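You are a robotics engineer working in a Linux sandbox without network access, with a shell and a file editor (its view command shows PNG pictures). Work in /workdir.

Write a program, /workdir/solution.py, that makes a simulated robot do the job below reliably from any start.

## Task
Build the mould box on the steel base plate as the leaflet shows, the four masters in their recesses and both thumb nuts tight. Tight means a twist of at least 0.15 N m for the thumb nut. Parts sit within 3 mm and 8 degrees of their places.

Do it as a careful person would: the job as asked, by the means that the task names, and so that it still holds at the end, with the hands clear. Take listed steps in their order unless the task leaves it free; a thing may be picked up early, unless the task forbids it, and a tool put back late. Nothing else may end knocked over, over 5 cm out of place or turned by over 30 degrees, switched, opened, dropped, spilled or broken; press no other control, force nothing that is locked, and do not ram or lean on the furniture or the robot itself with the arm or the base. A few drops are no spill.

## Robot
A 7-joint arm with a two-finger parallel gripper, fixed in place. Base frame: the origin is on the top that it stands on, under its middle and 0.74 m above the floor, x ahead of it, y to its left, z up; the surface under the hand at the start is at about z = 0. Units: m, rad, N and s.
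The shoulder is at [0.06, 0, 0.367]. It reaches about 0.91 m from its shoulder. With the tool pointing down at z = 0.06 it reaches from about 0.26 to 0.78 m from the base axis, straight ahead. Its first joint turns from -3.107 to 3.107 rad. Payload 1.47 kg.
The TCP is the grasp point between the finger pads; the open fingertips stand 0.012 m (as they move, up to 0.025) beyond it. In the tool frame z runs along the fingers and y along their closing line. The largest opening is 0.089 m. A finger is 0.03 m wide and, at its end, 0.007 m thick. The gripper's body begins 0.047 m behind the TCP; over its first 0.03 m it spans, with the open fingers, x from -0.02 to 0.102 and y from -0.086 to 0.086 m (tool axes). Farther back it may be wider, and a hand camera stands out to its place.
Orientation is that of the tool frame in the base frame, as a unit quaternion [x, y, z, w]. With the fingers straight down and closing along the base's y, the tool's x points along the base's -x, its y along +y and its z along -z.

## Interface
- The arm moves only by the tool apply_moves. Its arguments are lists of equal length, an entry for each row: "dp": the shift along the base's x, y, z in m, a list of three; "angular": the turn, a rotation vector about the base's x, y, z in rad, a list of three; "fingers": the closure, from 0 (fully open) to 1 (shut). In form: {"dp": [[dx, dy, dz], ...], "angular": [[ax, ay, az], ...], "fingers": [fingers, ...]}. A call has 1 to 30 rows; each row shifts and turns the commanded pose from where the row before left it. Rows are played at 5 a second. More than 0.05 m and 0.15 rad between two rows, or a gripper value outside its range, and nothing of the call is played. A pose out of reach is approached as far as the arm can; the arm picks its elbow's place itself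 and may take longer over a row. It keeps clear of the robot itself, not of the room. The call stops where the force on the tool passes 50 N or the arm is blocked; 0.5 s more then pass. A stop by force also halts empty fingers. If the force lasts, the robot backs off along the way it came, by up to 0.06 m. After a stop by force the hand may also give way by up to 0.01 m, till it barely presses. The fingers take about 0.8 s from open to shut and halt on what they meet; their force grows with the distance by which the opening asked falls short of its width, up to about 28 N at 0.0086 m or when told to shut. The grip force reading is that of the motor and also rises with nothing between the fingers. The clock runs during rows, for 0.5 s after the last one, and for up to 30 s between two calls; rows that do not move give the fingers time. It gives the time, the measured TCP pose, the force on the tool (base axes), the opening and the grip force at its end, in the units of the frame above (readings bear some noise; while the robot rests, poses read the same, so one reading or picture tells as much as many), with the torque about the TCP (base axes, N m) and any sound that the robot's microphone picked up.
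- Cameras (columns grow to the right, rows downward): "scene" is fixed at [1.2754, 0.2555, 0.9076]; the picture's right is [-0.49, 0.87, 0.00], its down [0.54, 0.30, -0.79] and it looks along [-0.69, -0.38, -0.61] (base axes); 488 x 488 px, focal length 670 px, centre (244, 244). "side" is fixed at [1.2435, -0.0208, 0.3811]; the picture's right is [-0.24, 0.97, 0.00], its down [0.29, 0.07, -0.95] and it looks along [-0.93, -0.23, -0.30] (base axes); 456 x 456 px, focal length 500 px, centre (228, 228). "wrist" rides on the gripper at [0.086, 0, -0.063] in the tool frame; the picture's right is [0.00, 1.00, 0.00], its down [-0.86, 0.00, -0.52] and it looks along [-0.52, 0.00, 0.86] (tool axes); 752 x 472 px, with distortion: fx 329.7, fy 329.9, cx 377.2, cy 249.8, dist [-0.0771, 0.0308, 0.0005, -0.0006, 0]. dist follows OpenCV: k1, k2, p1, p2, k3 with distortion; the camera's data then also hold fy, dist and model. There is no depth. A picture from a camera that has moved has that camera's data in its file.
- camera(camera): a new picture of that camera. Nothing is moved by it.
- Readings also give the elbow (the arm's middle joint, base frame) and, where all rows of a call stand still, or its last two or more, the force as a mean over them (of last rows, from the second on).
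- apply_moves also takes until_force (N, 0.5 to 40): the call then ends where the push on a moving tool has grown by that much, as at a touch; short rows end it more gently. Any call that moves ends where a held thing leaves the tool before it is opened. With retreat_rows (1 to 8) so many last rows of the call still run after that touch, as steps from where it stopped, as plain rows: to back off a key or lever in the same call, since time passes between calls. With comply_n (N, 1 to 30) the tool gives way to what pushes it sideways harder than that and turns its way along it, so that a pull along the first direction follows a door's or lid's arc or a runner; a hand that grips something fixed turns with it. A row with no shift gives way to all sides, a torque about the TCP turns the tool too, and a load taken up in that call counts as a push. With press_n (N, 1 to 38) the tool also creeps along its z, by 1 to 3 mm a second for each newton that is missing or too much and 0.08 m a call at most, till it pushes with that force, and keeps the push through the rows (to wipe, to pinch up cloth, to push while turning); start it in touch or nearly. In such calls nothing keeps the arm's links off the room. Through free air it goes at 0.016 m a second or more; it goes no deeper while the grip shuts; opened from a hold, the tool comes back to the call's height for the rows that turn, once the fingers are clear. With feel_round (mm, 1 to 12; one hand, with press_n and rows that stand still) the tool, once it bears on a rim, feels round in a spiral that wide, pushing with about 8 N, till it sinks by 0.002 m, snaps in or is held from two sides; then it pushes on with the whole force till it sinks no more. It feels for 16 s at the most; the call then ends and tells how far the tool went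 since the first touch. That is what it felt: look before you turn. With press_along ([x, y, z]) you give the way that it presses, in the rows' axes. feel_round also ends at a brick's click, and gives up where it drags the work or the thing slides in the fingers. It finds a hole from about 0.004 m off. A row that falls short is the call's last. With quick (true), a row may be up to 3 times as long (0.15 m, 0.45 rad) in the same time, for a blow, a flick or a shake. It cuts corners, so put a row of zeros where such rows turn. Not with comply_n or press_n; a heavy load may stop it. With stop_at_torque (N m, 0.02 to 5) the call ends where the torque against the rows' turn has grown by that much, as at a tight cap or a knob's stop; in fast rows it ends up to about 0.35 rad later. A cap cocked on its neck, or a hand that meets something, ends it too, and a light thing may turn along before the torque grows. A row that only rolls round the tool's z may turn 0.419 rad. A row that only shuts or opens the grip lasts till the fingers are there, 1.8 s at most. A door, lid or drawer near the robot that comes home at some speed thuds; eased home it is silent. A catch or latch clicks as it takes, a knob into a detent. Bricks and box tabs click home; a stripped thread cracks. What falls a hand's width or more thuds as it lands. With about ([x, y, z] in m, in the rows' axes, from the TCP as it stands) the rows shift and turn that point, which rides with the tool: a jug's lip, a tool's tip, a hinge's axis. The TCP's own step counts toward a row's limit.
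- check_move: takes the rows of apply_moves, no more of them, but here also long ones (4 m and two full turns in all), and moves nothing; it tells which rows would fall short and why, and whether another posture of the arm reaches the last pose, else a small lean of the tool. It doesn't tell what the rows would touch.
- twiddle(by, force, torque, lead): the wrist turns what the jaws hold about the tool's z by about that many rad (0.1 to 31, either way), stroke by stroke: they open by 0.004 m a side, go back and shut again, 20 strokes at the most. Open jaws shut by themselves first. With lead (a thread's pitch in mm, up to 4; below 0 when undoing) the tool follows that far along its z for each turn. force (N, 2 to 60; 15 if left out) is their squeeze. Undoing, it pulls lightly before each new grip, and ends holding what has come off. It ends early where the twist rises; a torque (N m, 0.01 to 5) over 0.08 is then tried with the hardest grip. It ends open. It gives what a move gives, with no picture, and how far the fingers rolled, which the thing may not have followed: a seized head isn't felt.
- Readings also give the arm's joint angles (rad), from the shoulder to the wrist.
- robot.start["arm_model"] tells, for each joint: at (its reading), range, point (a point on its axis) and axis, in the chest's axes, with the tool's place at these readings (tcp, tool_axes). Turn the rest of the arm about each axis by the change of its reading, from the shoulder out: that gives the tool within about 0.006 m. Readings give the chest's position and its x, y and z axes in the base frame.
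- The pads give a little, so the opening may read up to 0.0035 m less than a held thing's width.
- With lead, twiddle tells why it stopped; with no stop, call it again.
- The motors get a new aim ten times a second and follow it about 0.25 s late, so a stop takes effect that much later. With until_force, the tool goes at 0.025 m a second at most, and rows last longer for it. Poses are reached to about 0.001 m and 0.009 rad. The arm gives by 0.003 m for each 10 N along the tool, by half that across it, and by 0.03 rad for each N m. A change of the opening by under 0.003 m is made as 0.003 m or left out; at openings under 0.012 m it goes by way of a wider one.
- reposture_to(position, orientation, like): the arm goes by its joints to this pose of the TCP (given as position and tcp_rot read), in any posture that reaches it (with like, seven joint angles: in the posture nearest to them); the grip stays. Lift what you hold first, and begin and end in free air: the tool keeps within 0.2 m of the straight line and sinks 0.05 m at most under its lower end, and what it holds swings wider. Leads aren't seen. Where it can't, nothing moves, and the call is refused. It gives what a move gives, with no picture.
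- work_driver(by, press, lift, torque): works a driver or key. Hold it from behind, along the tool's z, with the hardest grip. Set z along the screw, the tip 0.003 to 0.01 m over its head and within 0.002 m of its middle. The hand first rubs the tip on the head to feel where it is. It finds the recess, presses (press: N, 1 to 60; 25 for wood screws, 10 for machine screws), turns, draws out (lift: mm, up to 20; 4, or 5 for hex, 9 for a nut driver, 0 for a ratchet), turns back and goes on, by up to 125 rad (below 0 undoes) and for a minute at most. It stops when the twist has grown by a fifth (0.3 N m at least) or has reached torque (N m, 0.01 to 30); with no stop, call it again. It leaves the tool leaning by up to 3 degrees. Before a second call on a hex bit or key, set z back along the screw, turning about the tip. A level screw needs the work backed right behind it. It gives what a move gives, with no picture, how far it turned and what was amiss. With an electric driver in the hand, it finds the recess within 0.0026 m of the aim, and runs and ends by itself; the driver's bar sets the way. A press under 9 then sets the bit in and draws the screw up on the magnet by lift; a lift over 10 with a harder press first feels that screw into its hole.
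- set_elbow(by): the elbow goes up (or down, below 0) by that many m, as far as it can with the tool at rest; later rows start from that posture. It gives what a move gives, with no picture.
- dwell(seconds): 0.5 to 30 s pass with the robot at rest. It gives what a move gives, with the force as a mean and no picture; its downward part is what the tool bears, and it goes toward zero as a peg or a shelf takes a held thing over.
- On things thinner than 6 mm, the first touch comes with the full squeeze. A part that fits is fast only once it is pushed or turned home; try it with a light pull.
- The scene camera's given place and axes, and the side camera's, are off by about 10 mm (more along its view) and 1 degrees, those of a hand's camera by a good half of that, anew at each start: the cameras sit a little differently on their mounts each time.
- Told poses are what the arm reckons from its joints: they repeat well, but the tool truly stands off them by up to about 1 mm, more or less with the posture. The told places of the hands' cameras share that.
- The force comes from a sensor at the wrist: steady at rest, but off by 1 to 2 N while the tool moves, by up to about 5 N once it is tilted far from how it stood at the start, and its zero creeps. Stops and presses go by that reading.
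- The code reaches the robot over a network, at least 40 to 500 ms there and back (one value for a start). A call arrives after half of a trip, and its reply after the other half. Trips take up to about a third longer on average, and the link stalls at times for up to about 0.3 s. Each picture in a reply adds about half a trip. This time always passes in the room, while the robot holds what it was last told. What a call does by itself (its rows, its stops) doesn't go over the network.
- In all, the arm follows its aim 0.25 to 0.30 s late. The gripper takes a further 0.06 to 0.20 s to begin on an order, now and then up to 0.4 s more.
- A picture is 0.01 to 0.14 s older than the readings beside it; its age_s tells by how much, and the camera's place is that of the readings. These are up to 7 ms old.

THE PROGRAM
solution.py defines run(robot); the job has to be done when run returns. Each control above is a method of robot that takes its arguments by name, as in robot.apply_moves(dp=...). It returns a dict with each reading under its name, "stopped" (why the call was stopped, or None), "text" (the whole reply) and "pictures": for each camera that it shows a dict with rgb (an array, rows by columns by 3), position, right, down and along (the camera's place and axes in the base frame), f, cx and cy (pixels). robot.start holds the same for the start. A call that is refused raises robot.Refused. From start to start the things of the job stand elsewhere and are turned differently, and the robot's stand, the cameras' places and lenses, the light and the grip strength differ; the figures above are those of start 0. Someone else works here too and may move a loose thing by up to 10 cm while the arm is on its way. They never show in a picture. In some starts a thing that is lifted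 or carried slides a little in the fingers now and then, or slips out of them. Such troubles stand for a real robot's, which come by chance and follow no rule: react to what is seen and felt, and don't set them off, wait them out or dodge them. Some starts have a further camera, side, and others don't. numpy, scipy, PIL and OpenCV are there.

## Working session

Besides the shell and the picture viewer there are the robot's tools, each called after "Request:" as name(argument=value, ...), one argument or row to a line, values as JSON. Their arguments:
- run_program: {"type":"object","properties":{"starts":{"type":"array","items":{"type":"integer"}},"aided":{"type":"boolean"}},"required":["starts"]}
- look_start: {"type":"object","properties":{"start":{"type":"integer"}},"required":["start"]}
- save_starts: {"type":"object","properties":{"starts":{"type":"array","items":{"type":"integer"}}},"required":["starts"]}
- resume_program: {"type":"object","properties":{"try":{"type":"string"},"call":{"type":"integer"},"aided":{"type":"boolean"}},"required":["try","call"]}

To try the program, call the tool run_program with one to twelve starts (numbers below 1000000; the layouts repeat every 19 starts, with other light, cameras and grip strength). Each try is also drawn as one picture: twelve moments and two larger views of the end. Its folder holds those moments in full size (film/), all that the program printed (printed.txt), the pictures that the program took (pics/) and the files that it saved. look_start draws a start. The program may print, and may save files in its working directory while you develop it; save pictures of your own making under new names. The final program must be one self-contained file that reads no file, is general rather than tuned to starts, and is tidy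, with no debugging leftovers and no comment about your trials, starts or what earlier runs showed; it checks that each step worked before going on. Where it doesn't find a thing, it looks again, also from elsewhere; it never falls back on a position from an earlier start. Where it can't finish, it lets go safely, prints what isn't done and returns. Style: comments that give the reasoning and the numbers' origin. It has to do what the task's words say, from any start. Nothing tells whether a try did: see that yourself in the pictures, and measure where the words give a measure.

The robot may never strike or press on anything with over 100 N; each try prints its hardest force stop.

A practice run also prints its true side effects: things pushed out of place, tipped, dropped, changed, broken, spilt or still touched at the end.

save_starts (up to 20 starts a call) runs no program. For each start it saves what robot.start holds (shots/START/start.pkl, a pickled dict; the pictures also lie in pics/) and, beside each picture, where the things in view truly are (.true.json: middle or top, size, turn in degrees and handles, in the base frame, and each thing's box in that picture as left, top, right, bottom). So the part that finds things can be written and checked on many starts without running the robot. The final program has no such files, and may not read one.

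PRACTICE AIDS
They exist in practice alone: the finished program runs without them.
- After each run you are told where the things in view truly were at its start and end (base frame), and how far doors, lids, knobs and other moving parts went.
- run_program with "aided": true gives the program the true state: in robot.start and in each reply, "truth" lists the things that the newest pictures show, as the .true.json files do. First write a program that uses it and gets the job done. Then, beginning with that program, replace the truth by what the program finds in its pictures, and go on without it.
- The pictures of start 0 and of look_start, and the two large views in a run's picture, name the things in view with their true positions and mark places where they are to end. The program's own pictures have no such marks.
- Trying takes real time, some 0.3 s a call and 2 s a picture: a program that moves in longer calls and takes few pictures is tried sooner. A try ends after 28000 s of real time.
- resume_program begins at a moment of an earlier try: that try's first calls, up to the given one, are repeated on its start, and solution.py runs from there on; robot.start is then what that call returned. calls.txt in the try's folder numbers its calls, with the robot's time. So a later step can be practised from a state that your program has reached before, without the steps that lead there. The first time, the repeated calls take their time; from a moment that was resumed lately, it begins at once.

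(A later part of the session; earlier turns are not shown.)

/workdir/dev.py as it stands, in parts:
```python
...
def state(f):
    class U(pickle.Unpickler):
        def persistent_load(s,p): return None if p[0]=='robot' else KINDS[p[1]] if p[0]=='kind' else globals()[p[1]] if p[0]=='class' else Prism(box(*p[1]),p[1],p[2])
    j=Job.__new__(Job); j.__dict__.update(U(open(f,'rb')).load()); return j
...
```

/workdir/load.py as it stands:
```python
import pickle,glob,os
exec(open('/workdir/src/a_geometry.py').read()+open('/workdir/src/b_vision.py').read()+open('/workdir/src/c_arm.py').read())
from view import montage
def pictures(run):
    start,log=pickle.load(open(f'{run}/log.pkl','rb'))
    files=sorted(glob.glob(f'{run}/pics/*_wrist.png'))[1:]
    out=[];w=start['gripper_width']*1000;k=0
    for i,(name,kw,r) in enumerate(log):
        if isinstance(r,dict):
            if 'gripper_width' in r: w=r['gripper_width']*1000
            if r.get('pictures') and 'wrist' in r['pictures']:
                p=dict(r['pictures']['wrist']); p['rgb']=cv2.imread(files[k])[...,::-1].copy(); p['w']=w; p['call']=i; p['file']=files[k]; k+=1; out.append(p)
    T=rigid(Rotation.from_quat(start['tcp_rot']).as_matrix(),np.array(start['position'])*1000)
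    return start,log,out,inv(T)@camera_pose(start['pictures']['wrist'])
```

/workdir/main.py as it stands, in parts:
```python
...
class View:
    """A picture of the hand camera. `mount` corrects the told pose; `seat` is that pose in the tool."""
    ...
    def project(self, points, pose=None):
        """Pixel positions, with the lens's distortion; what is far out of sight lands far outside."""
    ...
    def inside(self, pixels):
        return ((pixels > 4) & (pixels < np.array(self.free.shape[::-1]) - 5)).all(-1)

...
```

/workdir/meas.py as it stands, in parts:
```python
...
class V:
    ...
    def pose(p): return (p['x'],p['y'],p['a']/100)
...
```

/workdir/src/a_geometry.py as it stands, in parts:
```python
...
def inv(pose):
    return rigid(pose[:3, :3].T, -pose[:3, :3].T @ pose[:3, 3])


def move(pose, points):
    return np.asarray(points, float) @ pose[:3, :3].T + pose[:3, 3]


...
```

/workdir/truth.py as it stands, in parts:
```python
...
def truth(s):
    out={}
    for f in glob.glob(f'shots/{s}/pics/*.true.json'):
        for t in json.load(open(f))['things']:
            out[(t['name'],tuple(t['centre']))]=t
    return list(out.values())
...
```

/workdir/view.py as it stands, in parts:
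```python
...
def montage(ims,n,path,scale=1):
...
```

```bash
cd /workdir && for s in 10 16; do echo == $s; grep -A400 -m1 "^corner post: cost" runs/014_start$s/debug.txt | grep -B400 -m1 -E "^clamp frame: cost|does not go" | grep -v -E "^ plate|grip " | cut -c1-130; done
```

```text
== 10
corner post: cost 2.49 t 339
  near: score 1.09 met 0.97 moved [ 0.5  0.1 -0. ] 0.1
  held 0.79 0.86 [-0.2  0.4 -0.2] [0.2 0.3 0.4] plate 0.81 [ 0.   0.4 -0.2] -0.1
  seat row 10: the force o short 0.1 err [-0.2 -0.5] F [-0.3, 0.5, 0.9] w 20.0
  sits 0.93 [-0.3 -0.3 -0.3] [ 0.2 -0.1  0.3]
corner post: cost 2.52 t 376
  near: score 1.11 met 0.97 moved [-0.  -0.6 -0. ] 0.5
  held 0.70 0.77 [-0.1  0.3  0.2] [0.1 0.2 0.1] plate 0.73 [-0.   0.1  0.2] 0.1
  seat row 10: the force o short -0.5 err [-0.3 -0.4] F [-0.2, 0.6, 0.9] w 20.0
  sits 0.92 [-0.4  0.4 -0.4] [-0.1 -0.2  0.1]
corner post: cost 2.87 t 417
  near: score 1.14 met 0.94 moved [-0.5  0.1 -0. ] 0.0
  held 0.71 0.78 [-0.8  0.5 -0.3] [ 0.1  0.3 -1. ] plate 0.64 [-0.2  0.3  0.2] -0.1
  seat row 6: the force on short 6.5 err [ 0.1 -0.4] F [-0.3, 0.9, 0.9] w 20.0
  feel short -0.1 off [-0.2  0.9] from [ 0.4 -0.1] t 3.1 F [-0.1, 0.1, 1.1]  it sank and bears again, or is held from t
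  sits 0.88 [-0.   0.2 -0.4] [-0.2  0.  -0.1]
corner post: cost 4.08 t 461
  near: score 1.16 met 0.98 moved [ 0.8 -0.5 -0. ] -0.1
  held 0.83 0.90 [-0.1  0.4  0.1] [0.1 0.3 0.4] plate 0.84 [ 0.3 -0.1 -0.1] 0.1
  seat row 5: the force on short 6.7 err [-0.2  0.1] F [0.0, 0.9, 0.4] w 20.0
  feel short 0.4 off [ 2.1 -0.2] from [0.2 0.1] t 10.4 F [-0.2, 1.3, 1.0]  it sank and bears again, or is held from t
  sits 0.91 [-0.2 -0.2 -0.3] [ 0.1 -0.1  0.5]
short wall: cost 5.03 t 515
  near: score 0.93 met 0.90 moved [-0.1 -0.5  0. ] -0.3
  held 0.80 0.87 [-1.4  0.6  0.9] [-0.1 -0.3 -0.2] plate 0.84 [0.1 0.1 0.3] -0.1
  seat row 29: the force o short -1.7 err [ 0.  -0.2] F [-0.1, 0.7, 0.9] w 4.0
  sits 0.92 [-0.1  0.6  0.9] [-0.1  0.3 -0.2]
short wall 1.31@276,-291 1.18@260,-312
short wall: cost 4.64 t 618
  near: score 0.67 met 0.34 moved [-0.2 -0.1 -0. ] -0.3
Trying again: the short wall is not where it was seen.
short wall 1.17@257,-313 1.05@280,-282
short wall 1.86@257,-309 1.30@276,-291
short wall: cost 4.09 t 714
  near: score 0.49 met 0.85 moved [ 0.5 -0.9  0. ] -0.2
  held 0.73 0.83 [-2.8  0.5  1.9] [ 0.  -0.7 -0.2] plate 0.85 [ 0.  -0.1  0.3] 0.0
  seat row 7: the force on short 33.1 err [ 1.3 -0.6] F [0.1, 0.6, 0.3] w 4.0
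  feel short 32.9 off [1.5 1.4] from [ 0.6 -1.3] t 17.4 F [1.5, 0.4, 7.3] None
  held 0.83 0.90 [ 0.  -0.1 -0. ] [ 0.1  0.2 -0. ] plate 0.82 [-0.1  0.1  0.2] 0.1
  seat row 5: the force on short 32.9 err [-2.2  1.7] F [0.4, 0.5, 0.9] w 4.0
  feel short 1.3 off [-2.6  1.9] from [-1.7  2.3] t 7.6 F [0.1, -0.5, 1.5]  it sank and bears again, or is held from t
  sits 0.70 [ 0.1 -0.9  0.3] [ 0.5  0.1 -0.2]
long wall: cost 2.19 t 791
  near: score 0.64 met 0.90 moved [ 0.2 -1.   0. ] -0.2
  held 0.81 0.88 [-1.4  0.6  0.8] [-0.  -0.3 -0.3] plate 0.88 [-0.3  0.1  0.1] -0.1
  seat row 6: the force on short 32.6 err [0.  0.2] F [-0.3, 0.4, 0.4] w 4.0
  feel short -1.0 off [-2.9  0.8] from [ 0.  -0.2] t 13.8 F [2.2, 1.3, 1.0]  it sank and bears again, or is held from t
  sits 0.94 [-0.9  0.5  0.1] [-0.1 -0.2 -0.9]
long wall: cost 2.26 t 843
  near: score 0.65 met 0.89 moved [ 0.1 -0.4  0. ] -1.1
  held 0.86 0.93 [-1.4  0.5  1. ] [-0.  -0.3 -0.2] plate 0.85 [-0.   0.  -0.3] -0.0
  seat row 19: the force o short 15.8 err [0.4 0.7] F [0.1, 0.9, 1.2] w 4.0
  feel short 4.2 off [ 2.2 -2.8] from [ 0.4 -0.7] t 4.7 F [0.1, 0.7, 1.1]  it sank and bears again, or is held from t
  sits 0.29 [-0.   0.1 -0.8] [-0.  -0.4  0.6]
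clamp frame: cost inf t 888
== 16
corner post: cost 2.48 t 267
  near: score 1.12 met 0.83 moved [ 0.3 -0.4 -0. ] -0.5
  held 0.59 0.68 [-1.2  0.1  1.8] [-0.   2.9  0.3] plate 0.64 [ 0.1 -0.4  0.5] 0.1
  seat row 7: the force on short 4.6 err [-0.4  0.2] F [-0.2, -0.1, 0.3] w 20.1
  feel short -2.3 off [-0.9 -0.8] from [-0.4 -0.2] t 2.9 F [0.5, -0.2, 0.5]  it sank and bears again, or is held from t
  sits 0.83 [ 0.7 -0.5 -1.7] [0.  0.2 0.1]
corner post: cost 2.71 t 303
  near: score 1.16 met 0.90 moved [-1.1 -0.6 -0. ] 1.0
  held 0.68 0.75 [0.4 0.  0.3] [0.1 0.3 0.6] plate 0.65 [0.7 0.1 0.6] -0.2
  seat row 7: the force on short 5.2 err [-0.2 -0. ] F [0.6, 0.1, -0.4] w 20.1
  feel short -0.8 off [-2.6 -0.8] from [-0.2  0. ] t 7.6 F [0.8, 0.2, 0.1]  it sank and bears again, or is held from t
  sits 0.89 [-0.5 -0.9 -1. ] [ 0.3 -0.2  0.1]
corner post: cost 2.46 t 347
  near: score 1.11 met 0.88 moved [-0.3  0.1 -0. ] -0.7
  held 0.67 0.74 [-0.5 -0.1  0. ] [-0.   0.2  0.9] plate 0.68 [-0.8  0.2  0.1] -0.1
  seat row 10: the force o short -0.7 err [-0.1 -0. ] F [0.1, 0.0, 0.9] w 20.1
  sits 0.88 [-0.9  0.2 -1.3] [ 0.2 -0.3  0.9]
corner post: cost 2.81 t 380
  near: score 1.00 met 0.75 moved [-0.5 -0.6 -0. ] -2.8
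  held 0.65 0.76 [-0.3  0.1  2.1] [-0.   3.3  0.1] plate 0.76 [-0.3 -0.2  0.3] -0.0
  seat row 10: the force o short -1.9 err [-0.4 -0.3] F [-0.1, -0.4, 0.5] w 20.1
  sits 0.88 [ 0.1  0.7 -1.8] [-0.2 -0.1  0.2]
long wall 1.69@307,-293 1.16@106,-352
short wall 1.09@106,-366 0.99@618,-489 0.95@299,-301
SKIPPED short wall
short wall 0.99@618,-489 0.89@299,-299
SKIPPED short wall
long wall: cost 2.60 t 529
  near: score 0.66 met 0.48 moved [12.3 -1.3  0. ] -1.7
  near: score 0.59 met 0.47 moved [-0. -0.  0.] -0.0
  held 0.34 0.53 [-1.   0.1 -2.4] [-0.  -5.7  0.1] plate 0.77 [-0.1 -0.1  0.3] -0.1
  seat row 5: the force on short 37.5 err [ 0.4 -0.2] F [0.6, -0.1, 1.4] w 4.0
  feel short 26.7 off [ 3.1 -1.3] from [0.4 0.2] t 7.3 F [0.5, -0.4, 1.5]  it sank and bears again, or is held from t
  held 0.37 0.57 [ 2.  -0.  -1.1] [ 0.  -7.6 -0.1] plate 0.78 [-0.3 -0.   0.4] -0.1
  seat row 7: the force on short 35.2 err [ 0.4 -0.2] F [0.8, -0.1, 1.5] w 4.0
  feel short 25.2 off [3.6 0.5] from [0.4 0.2] t 6.6 F [0.8, 0.0, 1.5]  it sank and bears again, or is held from t
  held 0.44 0.51 [0.4 0.1 0.1] [0.  0.2 0.1] plate 0.78 [-0.5 -0.2  0.3] -0.1
  seat row 8: the force on short 32.4 err [1.1 0.1] F [0.3, 0.0, 1.1] w 4.0
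  feel short 23.6 off [ 3.9 -0.7] from [ 1.1 -0.1] t 5.8 F [0.6, 0.0, 1.3]  it sank and bears again, or is held from t
  held 0.41 0.50 [2.2 0.  0.6] [ 0.   1.7 -0. ] plate 0.78 [-0.5 -0.1  0.3] -0.1
  seat row 9: the force on short 30.8 err [ 0.9 -0.3] F [0.4, 0.3, 1.5] w 4.0
  feel short 16.2 off [-2.   1.5] from [0.9 0.3] t 16.5 F [0.5, 0.0, 1.2]  it sank and bears again, or is held from t
the long wall does not go into its place
```

```bash
cd /workdir && cat > data.py <<'E'
exec(open('/workdir/dev.py').read())
def views_of(run):
    """All pictures of a run as calibrated views, with the truth (name, centre mm, yaw, tilt) of that reply."""
    start,log=pickle.load(open(f'{run}/log.pkl','rb'))
    files=[f for f in sorted(glob.glob(f'{run}/pics/*_wrist.png')) if '/000_' not in f]
    states=sorted(glob.glob(f'{run}/state_*')); j=state(states[0]); calls=[int(s[-7:-4]) for s in states]
    out=[];w=start['gripper_width']*1000;k=0;closure=0
    for i,(name,kw,r) in enumerate(log):
        if isinstance(r,dict):
            if 'gripper_width' in r: w=r['gripper_width']*1000
            if name=='apply_moves': closure=kw['fingers'][-1]
            if r.get('pictures'):
                p=dict(r['pictures']['wrist']); p['rgb']=cv2.imread(files[k])[...,::-1].copy(); k+=1
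                v=View(p,j.arm.mount,j.arm.seat,w); v.call=i; v.w=w; v.held=closure==1 and w>2; v.truth=r.get('truth'); v.file=files[k-1]
                n=[s for s,c in zip(states,calls) if c<=i]; v.state=n[-1] if n else None
                out.append(v)
    return j,out
E
cat > t15.py <<'E'
exec(open('data.py').read())
ims=[]
for s in (16,12,11,17):
    j,V=views_of(f'runs/014_start{s}')
    if s==16: print(V[8].truth)
    S=[v for v in V if v.state is None][-6:]
    walls={tuple(t['centre']) for v in S for t in v.truth['things'] if 'wall' in t['name'] and 'rack' not in t['name']} if isinstance(S[0].truth,dict) else {tuple(t['centre']) for v in S for t in v.truth if 'wall' in t['name'] and 'rack' not in t['name']}
    c=np.mean(list(walls),0)*1000
    n=0
    for v in sorted(S,key=lambda v:np.linalg.norm(v.project(c)-[376,236]))[:3]:
        u=np.clip(v.project(c).astype(int),0,[751,471]); im=cv2.copyMakeBorder(v.picture['rgb'],110,110,110,110,0)[u[1]:u[1]+220,u[0]:u[0]+220]
        ims.append(cv2.resize(im,None,fx=2,fy=2,interpolation=cv2.INTER_CUBIC))
montage(ims,3,'pics/a.png')
E
python3 t15.py | cut -c1-900
```

```text
[{'name': 'ring master', 'centre': [0.529, -0.045, 0.006], 'size': [0.025, 0.025, 0.012], 'yaw': 47.0, 'tilt': 0, 'foot_top_z': [0.0, 0.012]}, {'name': 'hexagon master', 'centre': [0.518, -0.44, 0.006], 'size': [0.027, 0.023, 0.012], 'yaw': -155.0, 'tilt': 0, 'foot_top_z': [0.0, 0.012]}, {'name': 'teardrop master', 'centre': [0.611, -0.174, 0.006], 'size': [0.021, 0.029, 0.012], 'yaw': -125.0, 'tilt': 0, 'foot_top_z': [0.0, 0.012]}, {'name': 'heart master', 'centre': [0.593, -0.425, 0.006], 'size': [0.025, 0.023, 0.012], 'yaw': 96.0, 'tilt': 0, 'foot_top_z': [0.0, 0.012]}, {'name': 'corner post', 'centre': [0.372, -0.399, 0.022], 'size': [0.02, 0.02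, 0.044], 'yaw': 103.0, 'tilt': 0, 'foot_top_z': [0.0, 0.044]}, {'name': 'corner post', 'centre': [0.495, -0.147, 0.022], 'size': [0.02, 0.02, 0.044], 'yaw': -144.0, 'tilt': 0, 'foot_top_z': [0.0, 0.044]}, {'name': 'corner post', 'centre': [0.
```

View /workdir/pics/a.png

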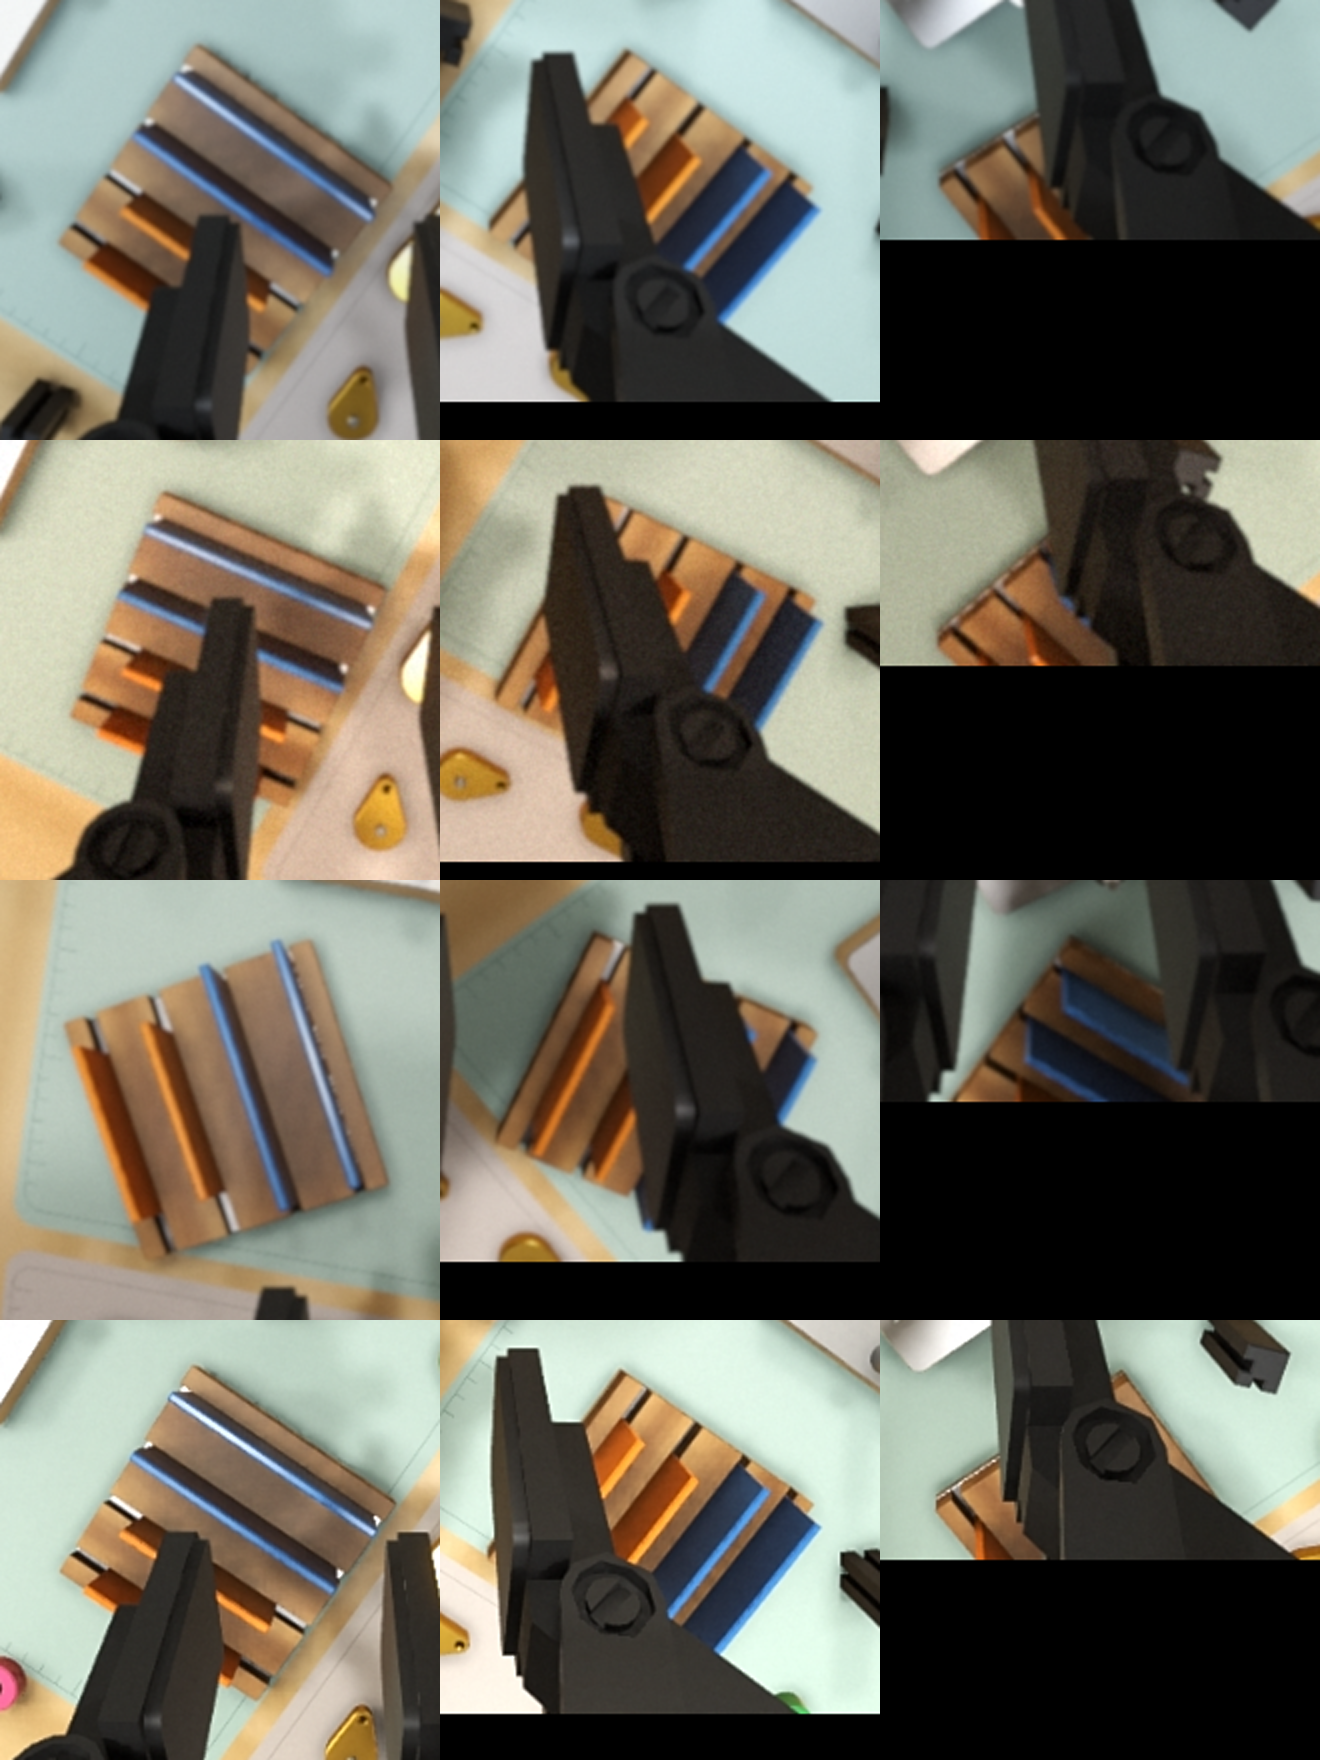

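```bash
cd /workdir && cat > t16.py <<'E'
exec(open('data.py').read())
ims=[]
for s in (18,16,10):
    j,V=views_of(f'runs/014_start{s}')
    if s==18: print({(t['name'],tuple(t['size']),tuple(t['foot_top_z'])) for v in V for t in v.truth}); print([t for v in V[:14] for t in v.truth if 'wall' in t['name']][-5:])
    S=[v for v in V if v.state and int(v.state[-14:-12]) in (10,)]
    k=[i for i,v in enumerate(S) if v.held][0]
    for v in S[k-1:k+1]: ims.append(cv2.resize(v.picture['rgb'][60:,200:600],None,fx=1.7,fy=1.7,interpolation=cv2.INTER_CUBIC))
montage(ims[::2]+ims[1::2],3,'pics/a.png')
E
python3 t16.py | cut -c1-1900
```

```text
{('short wall', (0.075, 0.004, 0.036), (0.006, 0.042)), ('wall rack', (0.112, 0.116, 0.015), (0.0, 0.015)), ('heart master', (0.025, 0.023, 0.012), (0.029, 0.04)), ('hair slide', (0.118, 0.028, 0.012), (0.0, 0.012)), ('corner post', (0.02, 0.02, 0.044), (0.028, 0.072)), ('hexagon master', (0.027, 0.023, 0.012), (0.0, 0.012)), ('ring master', (0.025, 0.025, 0.012), (0.0, 0.012)), ('teardrop master', (0.021, 0.029, 0.012), (0.014, 0.025)), ('clamp frame', (0.188, 0.106, 0.008), (0.0, 0.008)), ('heart master', (0.025, 0.023, 0.012), (0.014, 0.025)), ('ring master', (0.025, 0.025, 0.012), (0.028, 0.04)), ('thumb nut', (0.025, 0.025, 0.015), (0.078, 0.094)), ('corner post', (0.02, 0.02, 0.044), (0.028, 0.071)), ('clamp frame', (0.188, 0.106, 0.008), (0.052, 0.06)), ('corner post', (0.02, 0.02, 0.044), (0.008, 0.052)), ('thumb nut', (0.025, 0.025, 0.015), (0.0, 0.015)), ('thumb nut', (0.025, 0.025, 0.015), (0.078, 0.093)), ('hexagon master', (0.027, 0.023, 0.012), (0.026, 0.037)), ('thumb nut', (0.025, 0.025, 0.015), (0.065, 0.08)), ('long wall', (0.103, 0.004, 0.036), (0.064, 0.1)), ('heart master', (0.025, 0.023, 0.012), (0.0, 0.012)), ('teardrop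 master', (0.021, 0.029, 0.012), (0.0, 0.012)), ('corner post', (0.02, 0.02, 0.044), (0.0, 0.044)), ('yellow bead', (0.016, 0.016, 0.012), (0.0, 0.012)), ('short wall', (0.075, 0.004, 0.036), (0.064, 0.1)), ('hexagon master', (0.027, 0.023, 0.012), (0.014, 0.025)), ('ring master', (0.025, 0.025, 0.012), (0.014, 0.025)), ('long wall', (0.103, 0.004, 0.036), (0.016, 0.052)), ('long wall', (0.103, 0.004, 0.036), (0.006, 0.042)), ('teardrop master', (0.021, 0.029, 0.012), (0.028, 0.039)), ('moulding base plate', (0.192, 0.124, 0.066), (0.0, 0.066)), ('white bead', (0.016, 0.016, 0.012), (0.0, 0.012)), ('clamp frame', (0.188, 0.106, 0.008), (0.078, 0.087)), ('short wall', (0.075, 0.004, 0.036), (0.016, 0.052))}
[{'name': 'short wall', 'centre': [0.239, -0.289, 0.024], 'size': [0.075, 0.004, 0.036], 'yaw': 180.0, 'tilt': 0, 'foot_top_z': [0.006, 0.042]}, {'name': 'long wall', 'centre': [0.239, -0.319, 0.024], 'size': [0.103, 0.004, 0.036], 'yaw': 180.0, 'tilt': 0, 'foot_top_z': [0.006, 0.042]}, {'name': 'long wall', 'centre': [0.239, -0.349, 0.024], 'size': [0.103, 0.004, 0.036], 'yaw': 180.0, 'tilt': 0, 'foot_top_z': [0.006, 0.042]}, {'name': 'short wall', 'centre': [0.239, -0.259, 0.024], 'size': [0.075, 0.004, 0.036], 'yaw': 180.0, 'tilt': 0, 'foot_top_z': [0.006, 0.042]}, {'name': 'short wall', 'centre': [0.239, -0.289, 0.024], 'size': [0.075, 0.004, 0.036], 'yaw': 180.0, 'tilt': 0, 'foot_top_z': [0.006, 0.042]}]
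```

View /workdir/pics/a.png

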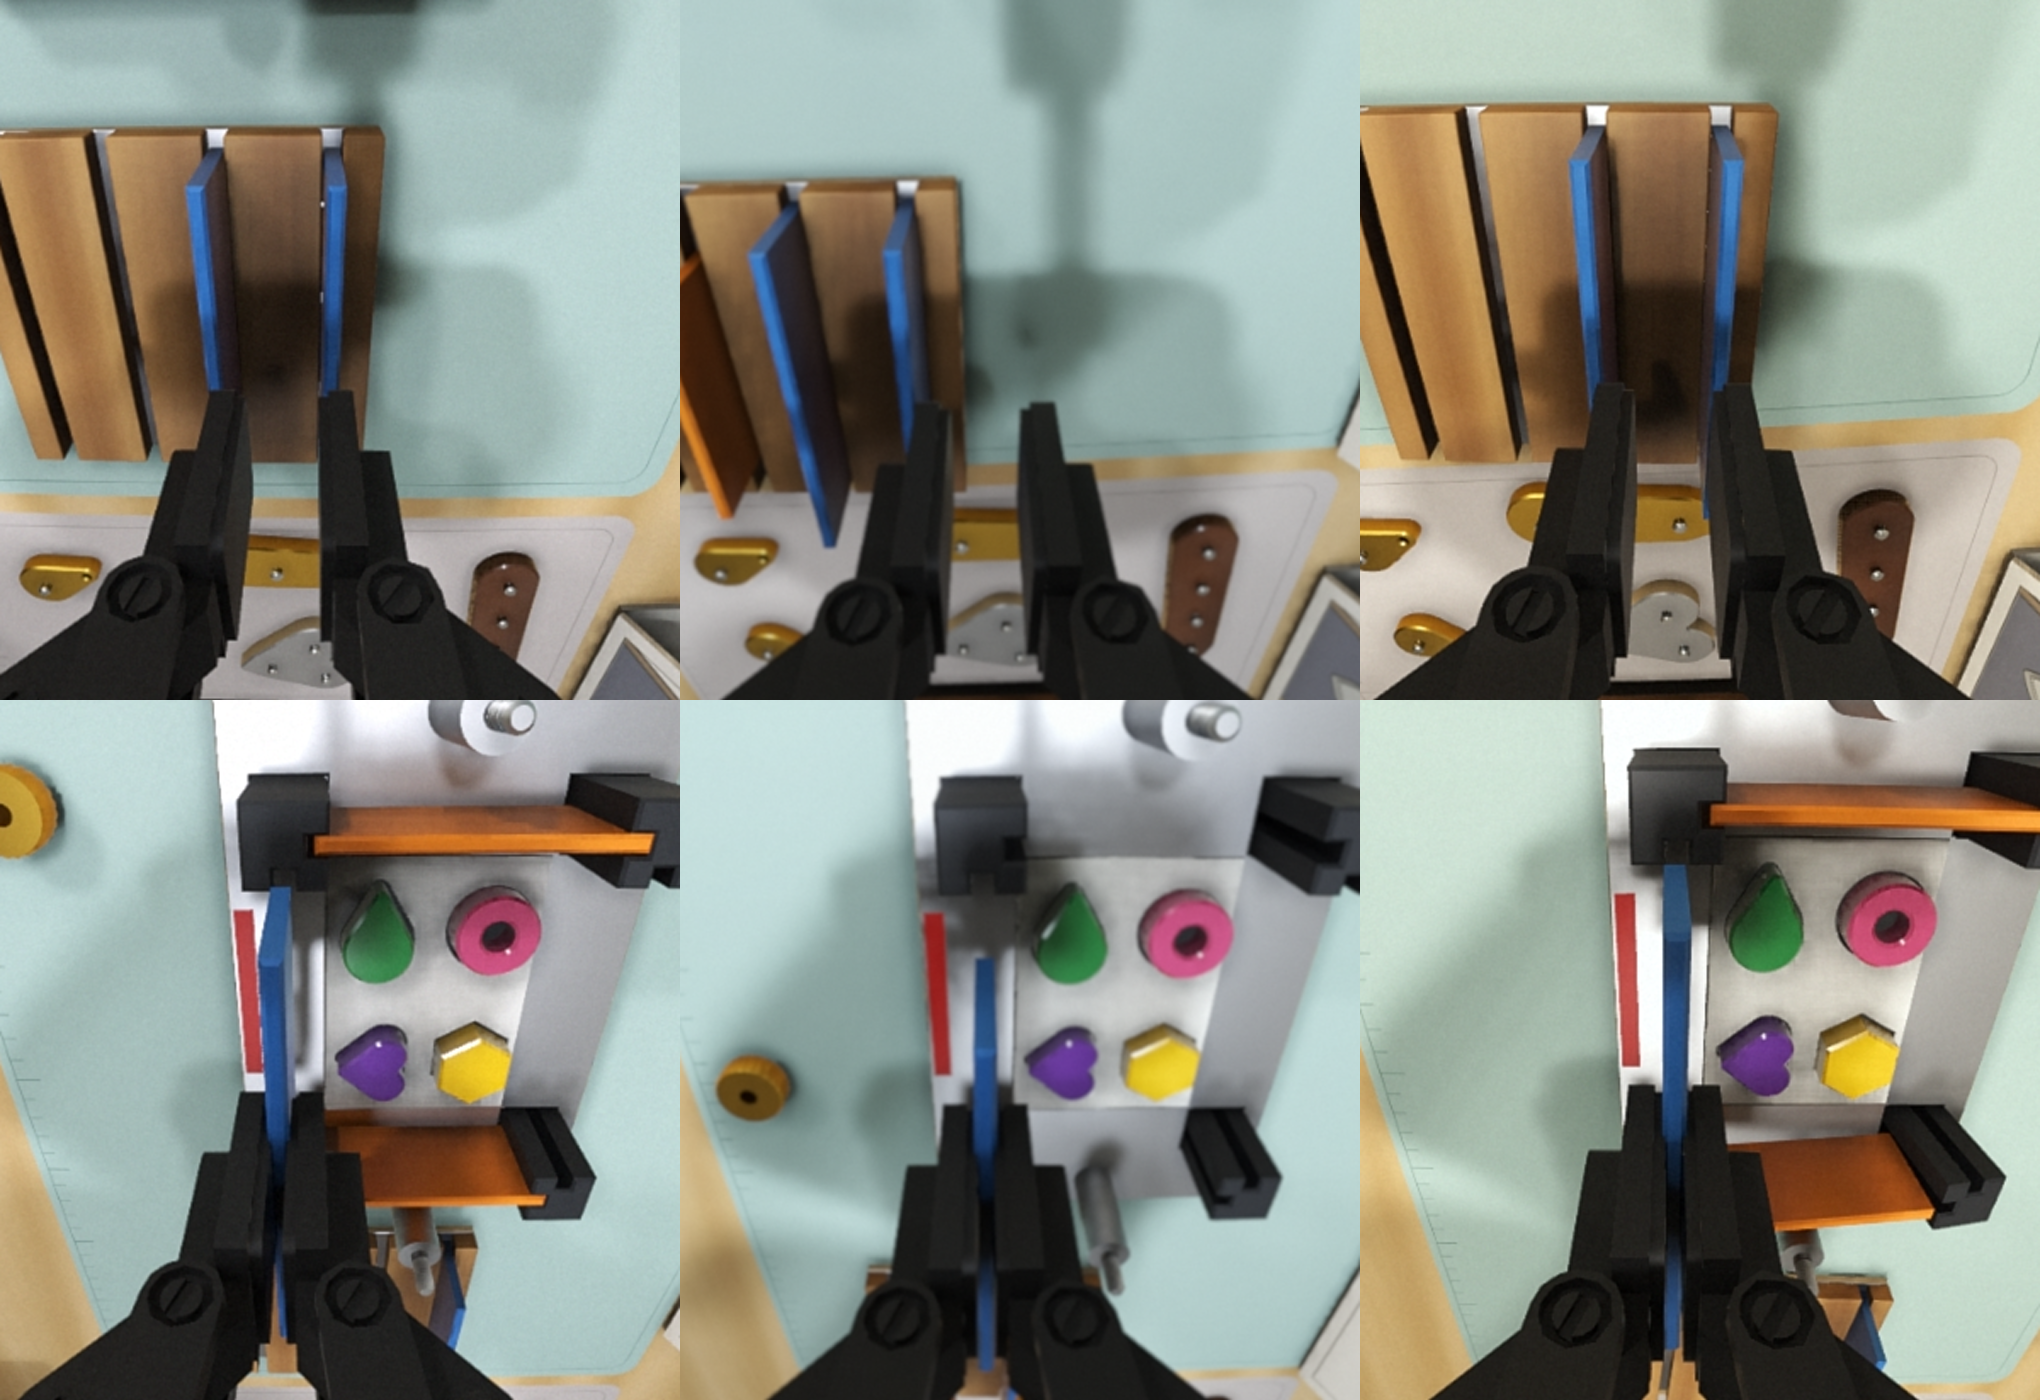

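```bash
cd /workdir && cat > slides.py <<'E'
import pickle,sys,glob,numpy as np
from scipy.spatial.transform import Rotation as R
np.set_printoptions(suppress=True,linewidth=200)
for run in sys.argv[1:]:
    s,l=pickle.load(open(run+'/log.pkl','rb'))
    hold=None; n=0; out=[]
    for i,(name,kw,r) in enumerate(l):
        if not isinstance(r,dict) or 'position' not in r or not r.get('truth'): continue
        if name=='apply_moves' and kw['fingers'][0]<1: hold=None; continue
        if name=='apply_moves' and hold is None and r['gripper_width']>0.002: hold=[]; n+=1
        if hold is None: continue
        p=np.array(r['position']); rot=R.from_quat(r['tcp_rot'])
        ts=[t for t in r['truth'] if not hold or t['name']==hold[0]]
        if not ts: continue
        tip=p+rot.apply([0,0,0.025])
        t=min(ts,key=lambda t:np.linalg.norm(np.array(t['centre'])-tip)-(0.04 if 'frame' in t['name'] and r['gripper_width']<0.016 and r['gripper_width']>0.013 else 0))
        rel=rot.inv().apply(np.array(t['centre'])-p)*1000
        if not hold: hold+= [t['name'],rel,t['tilt']]; continue
        if (np.abs(rel-hold[1]).max()>2.2 or abs(t['tilt']-hold[2])>1) and np.abs(rel-hold[1]).max()<150:
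            out.append(f"  {i} {name[:5]} {t['name']} d {(rel-hold[1]).round(1)} tilt {hold[2]}->{t['tilt']} z {p[2]:.3f} {'STOP' if r.get('stopped') else ''}{' press' if 'press_n' in kw else ''}"); hold[1],hold[2]=rel,t['tilt']
    print(run,n,'holds'); print('\n'.join(out[:8]))
E
python3 slides.py runs/014_* runs/012_* | grep -v '^$'
```

```text
runs/014_start10 16 holds
  98 apply teardrop master d [-0.4 -0.6 -0.3] tilt 0->3 z 0.042 STOP press
  222 apply corner post d [-0.7 -0.5  0.4] tilt 0->2 z 0.055 STOP press
  338 apply short wall d [-0.  -0.7 -2.4] tilt 0->6 z 0.064 STOP press
  381 apply long wall d [-0.4  0.2 -0. ] tilt 0->7 z 0.066 STOP press
runs/014_start11 15 holds
runs/014_start12 13 holds
runs/014_start13 16 holds
runs/014_start14 12 holds
  260 apply corner post d [0.3 0.2 0.1] tilt 0->2 z 0.055 STOP press
  336 apply short wall d [-0.3 -0.1 -1.1] tilt 0->11 z 0.086 STOP press
  337 apply short wall d [ 0.5 -0.   0.2] tilt 11->3 z 0.107 
  341 apply short wall d [-0.2 -0.  -2.2] tilt 3->14 z 0.082 STOP press
  342 apply short wall d [-0.3 -0.4 -0.6] tilt 14->6 z 0.106 
  346 apply short wall d [-0.5  0.7 -4.4] tilt 6->23 z 0.071 STOP press
  347 apply short wall d [ 0.7 -0.5  0.1] tilt 23->15 z 0.106 
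runs/014_start15 16 holds
  90 apply teardrop master d [  6.6 -13.6  48.1] tilt 0->90 z 0.083 STOP
runs/014_start16 9 holds
  175 apply corner post d [ 1.3 -0.1  0.3] tilt 0->2 z 0.055 STOP press
  292 apply long wall d [-0.3  0.1 -1.5] tilt 0->12 z 0.085 STOP press
  293 apply long wall d [ 0.1 -0.5  0.3] tilt 12->3 z 0.107 
  297 apply long wall d [ 0.2  0.5 -1.9] tilt 3->14 z 0.083 STOP press
  298 apply long wall d [-0.8 -0.3  0. ] tilt 14->6 z 0.106 
  302 apply long wall d [ 0.   0.  -0.5] tilt 6->15 z 0.081 STOP press
  303 apply long wall d [ 1.  -0.4  0.2] tilt 15->7 z 0.105 
  307 apply long wall d [-0.2  0.7 -3. ] tilt 7->23 z 0.074 STOP press
runs/014_start17 10 holds
  286 apply long wall d [ 0.3  0.3 -0.3] tilt 0->9 z 0.087 STOP press
  287 apply long wall d [-0.9 -0.7 -0.5] tilt 9->1 z 0.113 
  291 apply long wall d [ 0.5 -0.3 -1.7] tilt 1->5 z 0.090  press
  296 apply long wall d [-0.2  0.7 -0.3] tilt 5->14 z 0.082 STOP press
  297 apply long wall d [ 0.2 -0.2  0.2] tilt 14->6 z 0.109 
  301 apply long wall d [-0.4  0.1 -1.7] tilt 6->18 z 0.074 STOP press
  302 apply long wall d [ 0.2 -0.1  0.2] tilt 18->10 z 0.106 
runs/014_start18 15 holds
  71 apply hexagon master d [-0.6  0.9  2.8] tilt 0->0 z 0.083 
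runs/014_start5 16 holds
  189 repos corner post d [-0.  -0.7  2.3] tilt 0->0 z 0.101 
  211 apply corner post d [-0.8 -0.6  3. ] tilt 0->0 z 0.075 
  215 apply corner post d [0.7 0.1 0. ] tilt 0->3 z 0.058 STOP press
  229 apply corner post d [  8.1 -33.9  65.7] tilt 0->90 z 0.101 STOP
  369 apply long wall d [ 0.2 -0.2  5. ] tilt 0->0 z 0.070 
  438 apply thumb nut d [-0.1  0.   0.5] tilt 0->38 z 0.092 
  441 apply thumb nut d [ 0.  -0.6 -0. ] tilt 38->0 z 0.064 
runs/014_start9 10 holds
  117 apply heart master d [ 0.6 -1.1 -0.5] tilt 0->2 z 0.042 STOP press
  293 apply short wall d [-0.6  0.8 -0.2] tilt 0->2 z 0.095  press
runs/012_start0 9 holds
runs/012_start1 15 holds
runs/012_start2 17 holds
  249 apply short wall d [0.3 0.4 2.1] tilt 0->3 z 0.114 
  338 apply clamp frame d [ 0.7  8.9 77.6] tilt 0->0 z 0.104 STOP
runs/012_start4 5 holds
  136 apply ring master d [-0.1  0.5 -0.1] tilt 0->3 z 0.044 STOP
runs/012_start5 4 holds
runs/012_start6 5 holds
  69 apply hexagon master d [ 0.  -0.8  3.2] tilt 0->0 z 0.048 
runs/012_start7 5 holds
runs/012_start8 6 holds
```

```bash
cd /workdir && cat > t17.py <<'E'
exec(open('data.py').read())
ims=[]
for s,call,c in ((5,229,[355,280,10]),(15,90,[694,-86,8])):
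    j,V=views_of(f'runs/014_start{s}')
    S=[v for v in V if v.call>call and v.inside(v.project(np.array(c,float)))]
    S=sorted(S,key=lambda v:np.linalg.norm(v.pose[:3,3]-c))[:4]
    for v in S:
        print(v.call,np.linalg.norm(v.pose[:3,3]-c).round())
        u=v.project(np.array(c,float)).astype(int); im=cv2.copyMakeBorder(v.picture['rgb'],60,60,60,60,0)[u[1]:u[1]+120,u[0]:u[0]+120]
        ims.append(cv2.resize(((im/255.)**0.6*255).astype(np.uint8),None,fx=3.5,fy=3.5,interpolation=cv2.INTER_CUBIC))
montage(ims,4,'pics/a.png')
E
python3 t17.py
```

```text
376 244.0
371 247.0
240 251.0
235 255.0
154 117.0
398 162.0
383 222.0
101 254.0
```

View /workdir/pics/a.png

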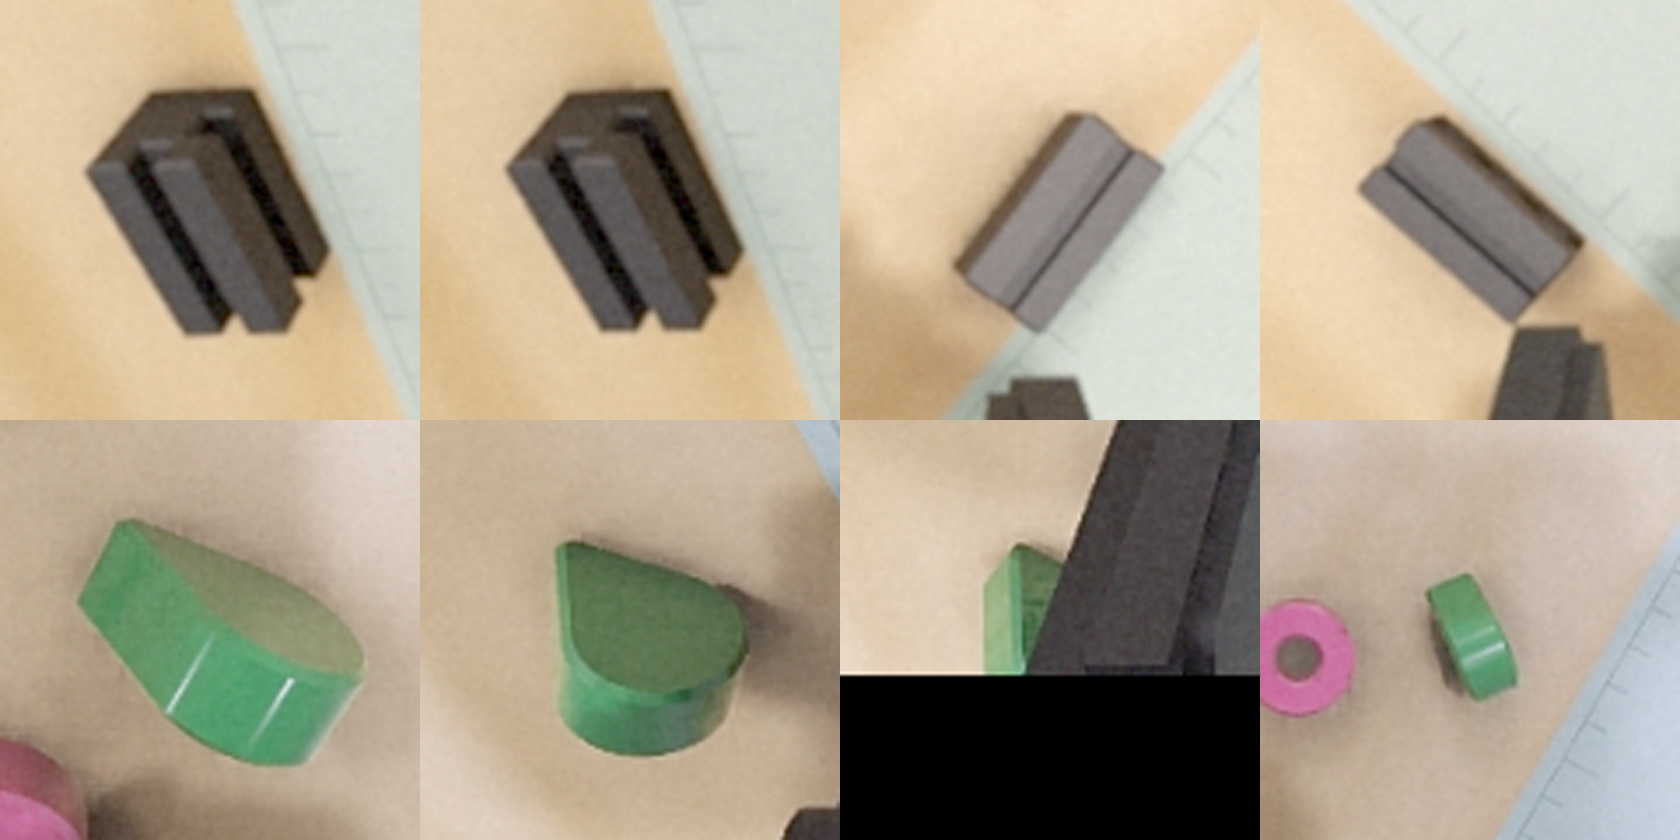

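```bash
cd /workdir && cat > t18.py <<'E'
exec(open('data.py').read())
ims=[]
j,V=views_of('runs/014_start18')
def crop(v,c,r=50,sc=4.5):
    u=v.project(np.array(c,float)).astype(int); im=cv2.copyMakeBorder(v.picture['rgb'],r,r,r,r,0)[u[1]:u[1]+2*r,u[0]:u[0]+2*r]
    return cv2.resize(((im/255.)**0.7*255).astype(np.uint8),None,fx=sc,fy=sc,interpolation=cv2.INTER_CUBIC)
for n in (8,9,10,11):
    S=[v for v in V if v.state and int(v.state[-14:-12])==n]
    k=[i for i,v in enumerate(S) if v.held][0]
    ims.append(crop(S[k],move(S[k].tool,[40,0,22])))
for n in (8,10):
    S=[v for v in V if v.state and int(v.state[-14:-12])==n]
    ims.append(crop(S[0],move(S[0].tool,[40,-20,50])))
S=[v for v in V if v.state and int(v.state[-14:-12])==13]
ims.append(crop(S[0],move(S[0].tool,[0,0,55]))); k=[i for i,v in enumerate(S) if v.held][0]; ims.append(crop(S[k],move(S[k].tool,[0,0,22])))
S=[v for v in V if v.state and int(v.state[-14:-12])==12]
k=[i for i,v in enumerate(S) if v.held][0]; ims.append(crop(S[k],move(S[k].tool,[65,0,22]))); ims.append(crop(S[k],move(S[k].tool,[85,45,22])));ims.append(crop(S[k],move(S[k].tool,[85,-45,22])))
S=[v for v in V if v.state and int(v.state[-14:-12])==0]
k=[i for i,v in enumerate(S) if v.held][0]; ims.append(crop(S[k],move(S[k].tool,[0,0,22])))
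montage(ims,4,'pics/a.png')
E
python3 t18.py
```

```text
(no output)
```

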